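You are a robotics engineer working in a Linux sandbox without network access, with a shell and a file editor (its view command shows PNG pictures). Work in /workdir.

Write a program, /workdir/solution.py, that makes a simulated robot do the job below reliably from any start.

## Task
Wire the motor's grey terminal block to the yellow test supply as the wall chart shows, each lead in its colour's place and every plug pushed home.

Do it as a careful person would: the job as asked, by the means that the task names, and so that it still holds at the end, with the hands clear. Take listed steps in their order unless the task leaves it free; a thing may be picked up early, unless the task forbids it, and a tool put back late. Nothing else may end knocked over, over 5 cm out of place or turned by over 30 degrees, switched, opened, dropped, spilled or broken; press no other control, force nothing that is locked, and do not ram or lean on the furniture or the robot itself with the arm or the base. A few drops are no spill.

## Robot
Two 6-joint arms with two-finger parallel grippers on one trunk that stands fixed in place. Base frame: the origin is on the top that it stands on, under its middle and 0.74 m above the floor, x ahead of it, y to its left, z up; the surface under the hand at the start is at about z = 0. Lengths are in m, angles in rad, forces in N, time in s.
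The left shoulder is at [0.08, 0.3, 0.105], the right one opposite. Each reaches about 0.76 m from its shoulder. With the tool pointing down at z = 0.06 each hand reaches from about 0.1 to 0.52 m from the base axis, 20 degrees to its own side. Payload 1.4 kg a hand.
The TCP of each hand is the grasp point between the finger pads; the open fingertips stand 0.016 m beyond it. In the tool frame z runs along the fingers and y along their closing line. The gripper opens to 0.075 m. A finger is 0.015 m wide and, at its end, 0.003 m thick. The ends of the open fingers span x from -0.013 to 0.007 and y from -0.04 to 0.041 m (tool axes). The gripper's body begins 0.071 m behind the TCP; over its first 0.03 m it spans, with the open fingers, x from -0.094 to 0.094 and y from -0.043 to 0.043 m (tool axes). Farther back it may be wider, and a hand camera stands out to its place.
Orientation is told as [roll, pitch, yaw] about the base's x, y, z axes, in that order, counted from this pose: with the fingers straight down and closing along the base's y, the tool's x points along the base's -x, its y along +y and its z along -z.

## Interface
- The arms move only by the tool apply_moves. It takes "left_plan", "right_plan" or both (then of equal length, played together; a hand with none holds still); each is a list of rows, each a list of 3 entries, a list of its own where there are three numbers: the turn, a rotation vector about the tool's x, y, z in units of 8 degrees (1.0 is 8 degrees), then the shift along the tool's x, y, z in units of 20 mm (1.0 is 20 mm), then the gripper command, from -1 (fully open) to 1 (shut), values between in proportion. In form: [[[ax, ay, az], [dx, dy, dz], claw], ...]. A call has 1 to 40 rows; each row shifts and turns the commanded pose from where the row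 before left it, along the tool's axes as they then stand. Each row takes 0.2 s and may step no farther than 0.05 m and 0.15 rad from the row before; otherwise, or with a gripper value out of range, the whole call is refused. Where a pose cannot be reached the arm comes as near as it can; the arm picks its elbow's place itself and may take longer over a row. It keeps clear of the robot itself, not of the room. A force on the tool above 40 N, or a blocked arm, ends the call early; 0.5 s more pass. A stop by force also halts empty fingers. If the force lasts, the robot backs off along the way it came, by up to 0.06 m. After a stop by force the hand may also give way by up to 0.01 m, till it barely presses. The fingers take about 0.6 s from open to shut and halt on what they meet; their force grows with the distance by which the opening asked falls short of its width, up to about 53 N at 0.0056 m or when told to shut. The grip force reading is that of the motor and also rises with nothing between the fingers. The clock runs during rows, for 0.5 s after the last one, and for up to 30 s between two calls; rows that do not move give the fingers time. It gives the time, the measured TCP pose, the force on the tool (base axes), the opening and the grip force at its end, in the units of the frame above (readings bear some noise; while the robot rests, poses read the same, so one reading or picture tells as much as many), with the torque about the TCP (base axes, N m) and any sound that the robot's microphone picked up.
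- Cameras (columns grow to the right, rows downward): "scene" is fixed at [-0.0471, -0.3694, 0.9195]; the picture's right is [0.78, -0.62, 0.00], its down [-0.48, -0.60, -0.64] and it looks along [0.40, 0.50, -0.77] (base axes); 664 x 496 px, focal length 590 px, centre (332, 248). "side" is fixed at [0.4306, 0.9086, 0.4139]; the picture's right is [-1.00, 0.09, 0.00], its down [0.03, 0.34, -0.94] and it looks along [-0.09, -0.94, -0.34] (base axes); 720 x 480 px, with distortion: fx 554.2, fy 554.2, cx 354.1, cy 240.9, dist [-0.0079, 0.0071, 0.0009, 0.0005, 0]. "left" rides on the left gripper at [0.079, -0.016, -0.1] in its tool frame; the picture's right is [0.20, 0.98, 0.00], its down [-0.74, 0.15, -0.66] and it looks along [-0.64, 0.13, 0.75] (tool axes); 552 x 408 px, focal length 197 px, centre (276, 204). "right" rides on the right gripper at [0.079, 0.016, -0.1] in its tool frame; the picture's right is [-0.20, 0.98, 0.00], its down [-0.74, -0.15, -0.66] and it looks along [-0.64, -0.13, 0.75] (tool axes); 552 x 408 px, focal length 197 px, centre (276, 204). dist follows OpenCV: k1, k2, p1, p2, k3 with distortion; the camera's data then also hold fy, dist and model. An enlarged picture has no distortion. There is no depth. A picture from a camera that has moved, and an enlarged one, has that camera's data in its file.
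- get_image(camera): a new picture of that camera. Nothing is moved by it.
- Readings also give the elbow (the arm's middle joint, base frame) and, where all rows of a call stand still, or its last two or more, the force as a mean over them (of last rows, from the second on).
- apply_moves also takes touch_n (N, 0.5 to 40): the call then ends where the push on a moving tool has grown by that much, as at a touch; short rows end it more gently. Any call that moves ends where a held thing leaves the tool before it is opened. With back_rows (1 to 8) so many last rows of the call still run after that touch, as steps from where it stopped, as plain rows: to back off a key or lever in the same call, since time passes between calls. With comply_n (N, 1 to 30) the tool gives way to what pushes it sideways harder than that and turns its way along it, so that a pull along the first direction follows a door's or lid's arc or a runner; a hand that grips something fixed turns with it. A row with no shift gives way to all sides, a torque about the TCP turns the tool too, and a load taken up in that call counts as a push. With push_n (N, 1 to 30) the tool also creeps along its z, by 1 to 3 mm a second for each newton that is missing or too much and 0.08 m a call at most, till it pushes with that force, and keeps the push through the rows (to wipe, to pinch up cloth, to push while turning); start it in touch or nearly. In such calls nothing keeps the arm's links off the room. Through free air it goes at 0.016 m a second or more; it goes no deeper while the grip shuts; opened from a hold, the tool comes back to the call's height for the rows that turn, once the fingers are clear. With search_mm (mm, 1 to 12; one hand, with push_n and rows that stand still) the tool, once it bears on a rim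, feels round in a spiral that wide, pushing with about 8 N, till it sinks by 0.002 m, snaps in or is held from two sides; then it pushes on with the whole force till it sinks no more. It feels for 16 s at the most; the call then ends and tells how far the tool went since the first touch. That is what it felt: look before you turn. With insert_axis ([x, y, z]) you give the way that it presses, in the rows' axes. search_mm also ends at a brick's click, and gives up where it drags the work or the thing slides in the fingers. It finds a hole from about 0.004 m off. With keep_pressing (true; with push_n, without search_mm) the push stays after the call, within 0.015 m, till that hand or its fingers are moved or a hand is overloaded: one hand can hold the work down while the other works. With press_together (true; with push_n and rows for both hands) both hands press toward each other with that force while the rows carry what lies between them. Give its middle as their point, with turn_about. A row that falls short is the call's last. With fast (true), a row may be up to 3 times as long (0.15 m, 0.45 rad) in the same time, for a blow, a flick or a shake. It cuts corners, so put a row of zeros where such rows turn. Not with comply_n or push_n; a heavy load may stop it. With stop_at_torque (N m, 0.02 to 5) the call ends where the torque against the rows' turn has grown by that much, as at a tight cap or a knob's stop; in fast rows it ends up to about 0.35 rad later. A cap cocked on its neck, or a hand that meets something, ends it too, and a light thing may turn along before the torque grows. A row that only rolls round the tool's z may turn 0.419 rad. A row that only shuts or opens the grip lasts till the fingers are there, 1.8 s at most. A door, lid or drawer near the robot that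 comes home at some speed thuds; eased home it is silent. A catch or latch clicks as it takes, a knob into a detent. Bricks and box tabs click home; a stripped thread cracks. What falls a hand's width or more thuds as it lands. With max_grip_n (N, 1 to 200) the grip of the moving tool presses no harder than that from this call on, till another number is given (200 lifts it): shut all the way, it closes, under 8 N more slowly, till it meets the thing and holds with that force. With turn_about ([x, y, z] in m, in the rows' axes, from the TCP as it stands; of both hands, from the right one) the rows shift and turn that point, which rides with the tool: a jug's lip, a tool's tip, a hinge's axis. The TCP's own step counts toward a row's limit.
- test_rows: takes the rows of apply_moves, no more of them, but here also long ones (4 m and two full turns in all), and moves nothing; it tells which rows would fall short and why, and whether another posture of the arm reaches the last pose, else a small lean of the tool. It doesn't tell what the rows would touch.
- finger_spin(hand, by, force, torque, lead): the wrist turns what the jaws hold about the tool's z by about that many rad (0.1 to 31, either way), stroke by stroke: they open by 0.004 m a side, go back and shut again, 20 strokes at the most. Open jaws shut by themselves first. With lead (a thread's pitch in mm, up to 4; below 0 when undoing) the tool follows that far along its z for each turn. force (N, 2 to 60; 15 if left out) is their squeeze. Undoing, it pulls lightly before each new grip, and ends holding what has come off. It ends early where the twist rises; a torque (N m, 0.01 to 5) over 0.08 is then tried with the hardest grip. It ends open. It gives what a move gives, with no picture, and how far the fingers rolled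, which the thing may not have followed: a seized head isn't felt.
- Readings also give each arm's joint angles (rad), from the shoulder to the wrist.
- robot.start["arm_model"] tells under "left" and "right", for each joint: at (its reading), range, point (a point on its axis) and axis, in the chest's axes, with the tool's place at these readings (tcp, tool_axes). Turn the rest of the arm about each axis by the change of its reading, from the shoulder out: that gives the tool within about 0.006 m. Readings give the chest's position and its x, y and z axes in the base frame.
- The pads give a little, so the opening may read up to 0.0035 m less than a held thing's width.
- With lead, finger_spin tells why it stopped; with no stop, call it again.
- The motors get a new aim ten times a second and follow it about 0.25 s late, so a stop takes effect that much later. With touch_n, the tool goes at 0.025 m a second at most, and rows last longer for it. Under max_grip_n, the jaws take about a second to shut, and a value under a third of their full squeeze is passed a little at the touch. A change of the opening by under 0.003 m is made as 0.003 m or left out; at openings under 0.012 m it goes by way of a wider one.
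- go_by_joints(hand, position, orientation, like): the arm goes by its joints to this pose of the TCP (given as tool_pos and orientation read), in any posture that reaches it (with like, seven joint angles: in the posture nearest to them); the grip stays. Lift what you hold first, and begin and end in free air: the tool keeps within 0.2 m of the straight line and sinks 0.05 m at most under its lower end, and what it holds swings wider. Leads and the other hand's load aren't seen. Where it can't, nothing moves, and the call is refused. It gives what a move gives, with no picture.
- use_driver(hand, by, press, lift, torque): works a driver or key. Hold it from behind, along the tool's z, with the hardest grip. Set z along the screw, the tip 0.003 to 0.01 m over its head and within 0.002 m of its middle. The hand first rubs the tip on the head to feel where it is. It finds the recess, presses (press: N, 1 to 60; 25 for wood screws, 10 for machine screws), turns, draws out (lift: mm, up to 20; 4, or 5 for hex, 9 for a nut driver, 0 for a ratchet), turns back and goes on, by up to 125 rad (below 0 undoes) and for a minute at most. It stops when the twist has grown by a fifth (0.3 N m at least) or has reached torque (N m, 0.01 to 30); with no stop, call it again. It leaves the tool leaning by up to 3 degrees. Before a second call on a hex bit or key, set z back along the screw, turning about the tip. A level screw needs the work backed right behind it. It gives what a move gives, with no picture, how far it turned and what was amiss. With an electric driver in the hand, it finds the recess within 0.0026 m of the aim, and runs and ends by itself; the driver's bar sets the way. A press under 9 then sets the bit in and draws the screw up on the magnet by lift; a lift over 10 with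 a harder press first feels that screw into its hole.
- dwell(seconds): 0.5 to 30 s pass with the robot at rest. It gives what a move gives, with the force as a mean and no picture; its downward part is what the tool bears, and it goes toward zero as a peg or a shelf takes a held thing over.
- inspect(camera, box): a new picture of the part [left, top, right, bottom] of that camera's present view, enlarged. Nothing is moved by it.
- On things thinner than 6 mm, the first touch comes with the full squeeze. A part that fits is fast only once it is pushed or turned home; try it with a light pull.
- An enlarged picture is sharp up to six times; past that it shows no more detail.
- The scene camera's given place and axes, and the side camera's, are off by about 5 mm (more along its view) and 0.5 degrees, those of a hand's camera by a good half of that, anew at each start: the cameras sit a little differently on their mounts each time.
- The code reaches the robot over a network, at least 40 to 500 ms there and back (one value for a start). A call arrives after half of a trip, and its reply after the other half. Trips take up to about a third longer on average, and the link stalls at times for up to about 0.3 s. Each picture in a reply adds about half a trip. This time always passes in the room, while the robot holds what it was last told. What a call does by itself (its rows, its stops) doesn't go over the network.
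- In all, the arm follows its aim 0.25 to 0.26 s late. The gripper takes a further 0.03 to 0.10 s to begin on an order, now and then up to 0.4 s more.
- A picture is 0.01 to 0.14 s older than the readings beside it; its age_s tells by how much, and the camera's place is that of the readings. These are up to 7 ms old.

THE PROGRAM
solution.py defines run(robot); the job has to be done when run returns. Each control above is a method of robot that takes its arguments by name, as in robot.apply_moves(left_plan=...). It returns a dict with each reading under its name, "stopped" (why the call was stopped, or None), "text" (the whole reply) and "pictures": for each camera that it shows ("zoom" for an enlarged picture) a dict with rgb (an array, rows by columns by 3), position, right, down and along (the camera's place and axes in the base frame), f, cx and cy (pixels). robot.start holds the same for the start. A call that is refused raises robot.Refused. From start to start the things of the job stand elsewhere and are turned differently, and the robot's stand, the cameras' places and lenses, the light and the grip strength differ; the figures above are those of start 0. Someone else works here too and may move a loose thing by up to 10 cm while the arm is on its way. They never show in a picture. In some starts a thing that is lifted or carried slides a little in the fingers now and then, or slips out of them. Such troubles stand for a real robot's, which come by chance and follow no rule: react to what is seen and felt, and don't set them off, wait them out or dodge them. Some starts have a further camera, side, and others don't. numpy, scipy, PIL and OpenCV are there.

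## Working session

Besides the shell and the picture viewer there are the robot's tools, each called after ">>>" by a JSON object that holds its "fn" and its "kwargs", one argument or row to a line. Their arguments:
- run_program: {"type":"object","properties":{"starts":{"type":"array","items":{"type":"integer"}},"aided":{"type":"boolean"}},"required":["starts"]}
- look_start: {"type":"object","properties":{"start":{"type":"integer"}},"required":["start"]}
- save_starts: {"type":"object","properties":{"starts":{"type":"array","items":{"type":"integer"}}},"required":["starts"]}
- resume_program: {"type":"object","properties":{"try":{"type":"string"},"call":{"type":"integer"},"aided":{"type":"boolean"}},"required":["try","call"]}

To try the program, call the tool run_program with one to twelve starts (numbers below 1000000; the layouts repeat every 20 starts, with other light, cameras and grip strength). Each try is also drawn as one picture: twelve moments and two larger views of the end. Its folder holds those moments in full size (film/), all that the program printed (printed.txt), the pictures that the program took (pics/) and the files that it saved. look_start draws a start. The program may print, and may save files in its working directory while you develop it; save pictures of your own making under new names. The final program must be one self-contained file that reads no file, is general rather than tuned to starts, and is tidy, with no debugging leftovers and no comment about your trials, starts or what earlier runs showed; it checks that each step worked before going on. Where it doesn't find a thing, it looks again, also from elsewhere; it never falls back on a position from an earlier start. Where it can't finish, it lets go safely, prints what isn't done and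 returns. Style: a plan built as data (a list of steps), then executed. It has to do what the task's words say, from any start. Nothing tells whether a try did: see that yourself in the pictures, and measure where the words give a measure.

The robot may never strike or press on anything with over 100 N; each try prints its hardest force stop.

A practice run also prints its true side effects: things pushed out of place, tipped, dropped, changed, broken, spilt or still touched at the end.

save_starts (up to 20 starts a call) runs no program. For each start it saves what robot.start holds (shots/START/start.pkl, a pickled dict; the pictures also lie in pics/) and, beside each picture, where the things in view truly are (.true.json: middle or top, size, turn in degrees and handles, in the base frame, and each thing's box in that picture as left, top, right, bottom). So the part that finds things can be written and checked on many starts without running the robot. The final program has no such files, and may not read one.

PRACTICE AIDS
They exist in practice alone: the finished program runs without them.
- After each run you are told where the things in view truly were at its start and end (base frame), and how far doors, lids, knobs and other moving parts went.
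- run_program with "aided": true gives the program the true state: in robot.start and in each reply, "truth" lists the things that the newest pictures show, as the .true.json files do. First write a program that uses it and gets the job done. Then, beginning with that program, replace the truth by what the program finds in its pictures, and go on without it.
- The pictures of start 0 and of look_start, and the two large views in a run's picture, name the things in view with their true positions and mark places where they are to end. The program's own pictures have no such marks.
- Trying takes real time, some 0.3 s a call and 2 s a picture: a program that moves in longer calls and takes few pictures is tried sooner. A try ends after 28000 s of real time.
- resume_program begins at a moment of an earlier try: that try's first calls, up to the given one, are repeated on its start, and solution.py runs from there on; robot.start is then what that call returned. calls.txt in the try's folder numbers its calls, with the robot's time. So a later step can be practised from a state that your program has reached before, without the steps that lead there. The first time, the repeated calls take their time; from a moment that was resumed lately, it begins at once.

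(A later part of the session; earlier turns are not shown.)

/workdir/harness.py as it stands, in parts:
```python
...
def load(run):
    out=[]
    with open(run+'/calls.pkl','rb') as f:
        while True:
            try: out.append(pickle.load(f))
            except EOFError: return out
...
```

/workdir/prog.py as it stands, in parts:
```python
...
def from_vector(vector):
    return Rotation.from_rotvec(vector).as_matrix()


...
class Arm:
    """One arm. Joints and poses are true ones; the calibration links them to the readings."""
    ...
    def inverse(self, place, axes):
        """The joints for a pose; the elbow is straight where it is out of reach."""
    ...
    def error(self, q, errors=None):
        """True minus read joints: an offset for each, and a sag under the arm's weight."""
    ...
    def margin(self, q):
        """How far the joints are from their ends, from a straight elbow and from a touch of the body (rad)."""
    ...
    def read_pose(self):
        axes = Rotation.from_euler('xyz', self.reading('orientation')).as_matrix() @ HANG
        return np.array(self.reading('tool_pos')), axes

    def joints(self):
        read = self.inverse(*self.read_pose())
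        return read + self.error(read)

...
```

```bash
cd /workdir; cat > t24.py <<'E'
import harness, numpy as np, sys
from prog import *
c=harness.load('runs/024_start46')
class R: start=c[0][2]
arm=Arm(R,'left')
def q(n):
    arm.reply=c[n][2]; return arm.joints()
a=q(648); b=q(649); print(a,b,arm.margin(a),arm.margin(b))
# commanded path of call 649
arm.reply=c[648][2]; p,ax=arm.read_pose()
for k,(t,s,_) in enumerate(c[649][1]['left_plan']):
    p=p+ax@(np.array(s)*0.02); ax=ax@from_vector(np.array(t)*np.radians(8))
    r=arm.inverse(p,ax); print(k,r.round(2),p.round(3),arm.margin(r+arm.error(r)).round(3))
    if k>12: break
arm.reply=c[644][2] if 'left_tool_pos' in c[644][2] else c[642][2]; p,ax=arm.read_pose()
print('way in')
for k,(t,s,_) in enumerate(c[645][1]['left_plan']):
    p=p+ax@(np.array(s)*0.02); ax=ax@from_vector(np.array(t)*np.radians(8))
    r=arm.inverse(p,ax); print(k,r.round(2),p.round(3),arm.margin(r+arm.error(r)).round(3))
E
python3 t24.py | cut -c1-260; grep -c "would meet" runs/02[0-4]_start*/dev.txt | grep -v ":0"; grep "would meet" runs/024_start45/dev.txt
```

```text
[-2.3475 -0.1876  1.9303  1.3716 -0.0248 -0.0285] [-2.1418 -0.1844  1.928   1.3747 -0.0315 -0.0222] 0.16447160382551607 0.012043296537867128
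0 [-2.22 -0.19  1.93  1.37 -0.03 -0.03] [-0.054  0.153  0.141] 0.08
1 [-2.08 -0.19  1.93  1.37 -0.03 -0.03] [-0.034  0.139  0.141] -0.024
2 [-1.95 -0.18  1.92  1.37 -0.03 -0.03] [-0.013  0.128  0.141] 0.056
3 [-1.82 -0.18  1.92  1.37 -0.03 -0.03] [0.01  0.119 0.141] 0.016
4 [-1.69 -0.18  1.92  1.37 -0.03 -0.03] [0.033 0.113 0.142] -0.009
5 [-1.56 -0.18  1.92  1.37 -0.03 -0.03] [0.057 0.111 0.142] 0.141
6 [-1.43 -0.18  1.92  1.37 -0.04 -0.03] [0.082 0.112 0.142] 0.167
7 [-1.3  -0.18  1.91  1.37 -0.04 -0.02] [0.106 0.116 0.142] 0.168
8 [-1.17 -0.17  1.91  1.37 -0.04 -0.02] [0.129 0.123 0.142] 0.168
9 [-1.04 -0.17  1.91  1.37 -0.04 -0.02] [0.151 0.133 0.142] 0.168
10 [-0.91 -0.17  1.91  1.37 -0.04 -0.02] [0.172 0.146 0.141] 0.168
11 [-0.78 -0.17  1.91  1.37 -0.05 -0.02] [0.19  0.161 0.141] 0.168
12 [-0.65 -0.17  1.91  1.37 -0.05 -0.02] [0.207 0.179 0.141] 0.168
13 [-0.52 -0.17  1.91  1.37 -0.05 -0.01] [0.221 0.198 0.141] 0.169
way in
0 [-1.29 -0.57  1.99  1.32  0.09 -0.94] [0.157 0.141 0.195] 0.214
1 [-1.44 -0.51  1.98  1.33  0.07 -0.81] [0.126 0.126 0.186] 0.208
2 [-1.59 -0.45  1.96  1.34  0.05 -0.68] [0.092 0.117 0.179] 0.2
3 [-1.74 -0.4   1.95  1.34  0.04 -0.55] [0.057 0.115 0.171] 0.193
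4 [-1.89 -0.34  1.94  1.35  0.02 -0.42] [0.022 0.118 0.164] 0.184
5 [-2.04 -0.29  1.93  1.36  0.   -0.28] [-0.013  0.128  0.157] 0.031
6 [-2.19 -0.23  1.92  1.37 -0.01 -0.15] [-0.045  0.145  0.151] 0.041
7 [-2.34 -0.18  1.9   1.38 -0.03 -0.02] [-0.075  0.166  0.144] 0.159
8 [-2.34 -0.18  1.9   1.38 -0.03 -0.02] [-0.075  0.166  0.144] 0.159
runs/020_start20/dev.txt:1
runs/021_start30/dev.txt:1
runs/022_start40/dev.txt:3
runs/022_start41/dev.txt:1
runs/024_start44/dev.txt:1
runs/024_start45/dev.txt:1
runs/024_start46/dev.txt:229
[219 t353 p81]   ! apply_moves ["left hand out of reach, approached as far as the arm can: row 4 (row 4: the arm would meet the robot's body; short by 0.011 m and 0.07 rad)"]
```

```bash
cd /workdir; grep -n "stopped\|force" runs/024_start49/dev.txt | cut -c1-260; sed -n '/^\[1399 /,/^\[1603 /p' runs/024_start50/dev.txt | grep -v "trim\|settle\|nod" | cut -c1-200
```

```text
107:[297 t391 p108]   ! apply_moves ['stopped in row 2 (left hand): the held thing left the tool; the commanded pose is now the measured one']
108:[298 t392 p108]   TROUBLE in pick the arm stopped: stopped in row 2 (left hand): the held thing left the tool; the commanded pose is now the measured one
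288:[690 t889 p227]   ! apply_moves ['stopped in row 2 (left hand): the force on the tool passed its limit at 40 N (the readings are from after the stop); the commanded pose is now the measured one']
324:[737 t958 p236]   ! apply_moves ['stopped in row 2 (left hand): the force on the tool passed its limit at 40 N (the readings are from after the stop); the commanded pose is now the measured one']
326:[739 t961 p236]   ! apply_moves ['stopped in row 8 (left hand): the force on the tool passed its limit at 40 N (the readings are from after the stop); the commanded pose is now the measured one']
700:[1317 t1672 p366]   ! apply_moves ['stopped in row 6 (left hand): the held thing left the tool; the commanded pose is now the measured one']
701:[1318 t1672 p366]   TROUBLE in pick the arm stopped: stopped in row 6 (left hand): the held thing left the tool; the commanded pose is now the measured one
840:[1671 t2154 p473]   ! apply_moves ['heard: snap', 'stopped in row 4 (left hand): the force on the tool passed its limit at 40 N (the readings are from after the stop); the commanded pose is now the measured one']
[1399 t1852 p433]   fit_plug ((V430 V431 V432) (. . .) [0.2172 0.1783 0.009 ]) -> (Plug([216. 178.  10.] ax[-0.23 -0.97  0.06] boss[-0.9  0.2 -0.3]) 0.8337 1.185771) 
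[1399 t1852 p433]  examine  -> Find(Plug([216. 178.   6.] ax[-0.23 -0.97  0.  ] boss[-0.9  0.2 -0.3]) Grasp(c1.12 o0.026 t-90)) 
[1399 t1852 p433]  > pick (blue Find(Plug([216. 178.   6.] ax[-0.23 -0.97  0.  ] boss[-0.9  0.2 -0.3]) Grasp(c1.12 o0.026 t-90)))
[1403 t1856 p434]   refit_plug (V433 . Plug([216. 178.   6.] ax[-0.23 -0.97  0.  ] boss[-0.9  0.2 -0.3])) -> (Plug([218. 179.   6.] ax[-0.23 -0.97  0.  ] boss[-0.9  0.2 -0.3]) 1.0239415) 
[1410 t1868 p434]   close_on ([-0.7933 -0.121   2.3867  0.876  -0.     -1.0133]) -> 0.0131 
[1412 t1871 p434]  > turn_upright (B2)
[1413 t1871 p435]   fit_held ((V434) (.) .) -> (Held(a-88.1 rear[ 0.6  0.1 11.1] tip[-48.    5.9  12.7]) 0.5149) 
[1413 t1871 p435]   > pivot (0.2793)
[1413 t1871 p435]    plan_pivot at [0.23 0.32] in [-0.  1.]
[1416 t1881 p435]    loosen () -> None 9.3
[1431 t1897 p436]   fit_held ((V435) (.) .) -> (Held(a16.9 rear[-4.8  0.9  7.1] tip[ 9.4  0.8 54. ]) 0.6999) 
[1431 t1897 p436]  > insert (B2)
[1436 t1908 p437]   fit_held ((V436) (.) .) -> (Held(a12.9 rear[-1.9  1.4  4.3] tip[ 9.1 -0.3 52.1]) 0.5238) 
[1437 t1908 p438]   fit_socket (V437 [ 0.4046 -0.0119  0.0395] 0.006) -> ([ 0.4024 -0.013   0.0395] 0.9217951) 
[1437 t1908 p438]   TROUBLE in insert the socket cannot be reached with the plug held like this
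[1437 t1908 p438] > recover (False)
[1438 t1909 p438]  > lay_down ()
[1443 t1918 p438]  lay_down  -> [0.2701 0.2065 0.    ] 
[1443 t1918 p438] > wire (blue B2)
[1443 t1918 p438]  > check (blue B2)
[1448 t1925 p440]    fit_socket (V438 [ 0.4046 -0.0119  0.0395] 0.003) -> ([ 0.4028 -0.0129  0.0395] 0.7098927) 
[1448 t1925 p440]    fit_socket (V439 [ 0.4046 -0.0119  0.0395] 0.003) -> ([ 0.4043 -0.0111  0.0395] 0.97786444) 
[1448 t1925 p440]   fit_standing ((V438 V439) (. .) [ 0.4046 -0.0119  0.0395]) -> (Plug([408.  -8.  66.] ax[-0. -0. -1.] boss[1. 0. 0.]) 0.1324) GAP 11.4 0.13
[1453 t1932 p442]    fit_socket (V440 [ 0.4046 -0.0119  0.0395] 0.003) -> ([ 0.403  -0.0135  0.0395] 0.772296) 
[1453 t1932 p442]    fit_socket (V441 [ 0.4046 -0.0119  0.0395] 0.003) -> ([ 0.4044 -0.0107  0.0395] 1.0) 
[1453 t1932 p442]   fit_standing ((V440 V441) (. .) [ 0.4046 -0.0119  0.0395]) -> (Plug([403. -14.  69.] ax[-0. -0. -1.] boss[1. 0. 0.]) 0.1683) GAP 14.1 0.17
[1453 t1932 p442]  > examine (blue [0.2701 0.2065 0.0064])
[1460 t1945 p445]   fit_plug ((V442 V443 V444) (. . .) [0.2701 0.2065 0.0064]) -> (Plug([281. 176.  18.] ax[-0.5  -0.2   0.84] boss[-0.5 -0.7 -0.5]) 0.7307 0.32694712) 
[1469 t1959 p449]   fit_plug ((V445 V446 V447 V448) (. . . .) [0.2813 0.1762 0.0181]) -> (Plug([282. 176.  19.] ax[-0.46 -0.19  0.87] boss[-0.6 -0.6 -0.5]) 0.7496 0.102207065) 
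[1469 t1959 p449]  > examine (blue [ 0.4046 -0.0119  0.0595])
[1476 t1974 p452]   fit_plug ((V449 V450 V451) (. . .) [ 0.4046 -0.0119  0.0595]) -> (Plug([405. -12.   6.] ax[-0.94  0.34  0.  ] boss[-0.3 -0.9  0. ]) 0 0.51913935) 
[1476 t1974 p452]  > survey ()
[1502 t2002 p468] {'brown': [], 'blue': [[286, 171]], 'black': [], 'green': []}
[1502 t2002 p468]  > examine (blue [0.2863 0.1713 0.0088])
[1509 t2015 p471]   fit_plug ((V468 V469 V470) (. . .) [0.2863 0.1713 0.0088]) -> (Plug([281. 175.  18.] ax[-0.5  -0.2   0.84] boss[-0.5 -0.7 -0.5]) 0.7551 0.03810048) 
[1518 t2026 p475]   fit_plug ((V471 V472 V473 V474) (. . . .) [0.2806 0.175  0.0178]) -> (Plug([283. 176.  18.] ax[ 0.47  0.15 -0.87] boss[0.8 0.3 0.5]) 0.7275 0.09256849) 
[1518 t2026 p475]  > fetch (blue ())
[1518 t2026 p475]   > plan_pinch (blue [0.28  0.156 0.004])
[1527 t2038 p479]   plan_pinch  -> Grasp(c0.51 o0.020 t90) 
[1538 t2055 p479]   close_on ([-0.6636  0.1885  1.9919  0.9612  0.     -0.2795]) -> 0.0027 
[1539 t2057 p479]   > lay_down (0.05978)
[1540 t2059 p479]    TROUBLE in lay_down the hand is held back
[1540 t2059 p479] > recover (True)
[1541 t2060 p479]  > lay_down ()
[1542 t2062 p479]   TROUBLE in lay_down the hand is held back
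[1546 t2068 p479] > wire (blue B2)
[1546 t2068 p479]  > check (blue B2)
[1551 t2075 p481]    fit_socket (V479 [ 0.4046 -0.0119  0.0395] 0.003) -> ([ 0.4044 -0.0118  0.0395] 1.0) 
[1551 t2075 p481]    fit_socket (V480 [ 0.4046 -0.0119  0.0395] 0.003) -> ([ 0.4041 -0.011   0.0395] 0.8148803) 
[1551 t2075 p481]   fit_standing ((V479 V480) (. .) [ 0.4046 -0.0119  0.0395]) -> (Plug([401.  -7.  58.] ax[-0. -0. -1.] boss[1. 0. 0.]) 0.1114) GAP 3.0 0.11
[1556 t2082 p483]    fit_socket (V481 [ 0.4046 -0.0119  0.0395] 0.003) -> ([ 0.4029 -0.0134  0.0395] 0.99984425) 
[1556 t2082 p483]    fit_socket (V482 [ 0.4046 -0.0119  0.0395] 0.003) -> ([ 0.4043 -0.0106  0.0395] 0.8095903) 
[1556 t2082 p483]   fit_standing ((V481 V482) (. .) [ 0.4046 -0.0119  0.0395]) -> (Plug([402. -13.  69.] ax[-0. -0. -1.] boss[1. 0. 0.]) 0.1624) GAP 13.8 0.16
[1556 t2082 p483]  > examine (blue [0.1535 0.0899 0.0064])
[1563 t2094 p486]   fit_plug ((V483 V484 V485) (. . .) [0.1535 0.0899 0.0064]) -> (Plug([154.  90.   6.] ax[ 0.94 -0.34  0.  ] boss[0.3 0.9 0. ]) 0 0.019841004) 
[1563 t2094 p486]  > examine (blue [0.2641 0.0733 0.0064])
[1570 t2104 p489]   fit_plug ((V486 V487 V488) (. . .) [0.2641 0.0733 0.0064]) -> (Plug([264.  73.   6.] ax[ 0.94 -0.34  0.  ] boss[0.3 0.9 0. ]) 0 0.0014742296) 
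[1570 t2104 p489]  > survey ()
[1596 t2135 p505] {'brown': [], 'blue': [[297, 175]], 'black': [], 'green': []}
[1596 t2135 p505]  > examine (blue [0.2974 0.175  0.007 ])
[1603 t2148 p508]   fit_plug ((V505 V506 V507) (. . .) [0.2974 0.175  0.007 ]) -> (Plug([297. 174.   8.] ax[0.48 0.88 0.  ] boss[ 0.9 -0.5  0.2]) 0.8894 0.9199909) 
```

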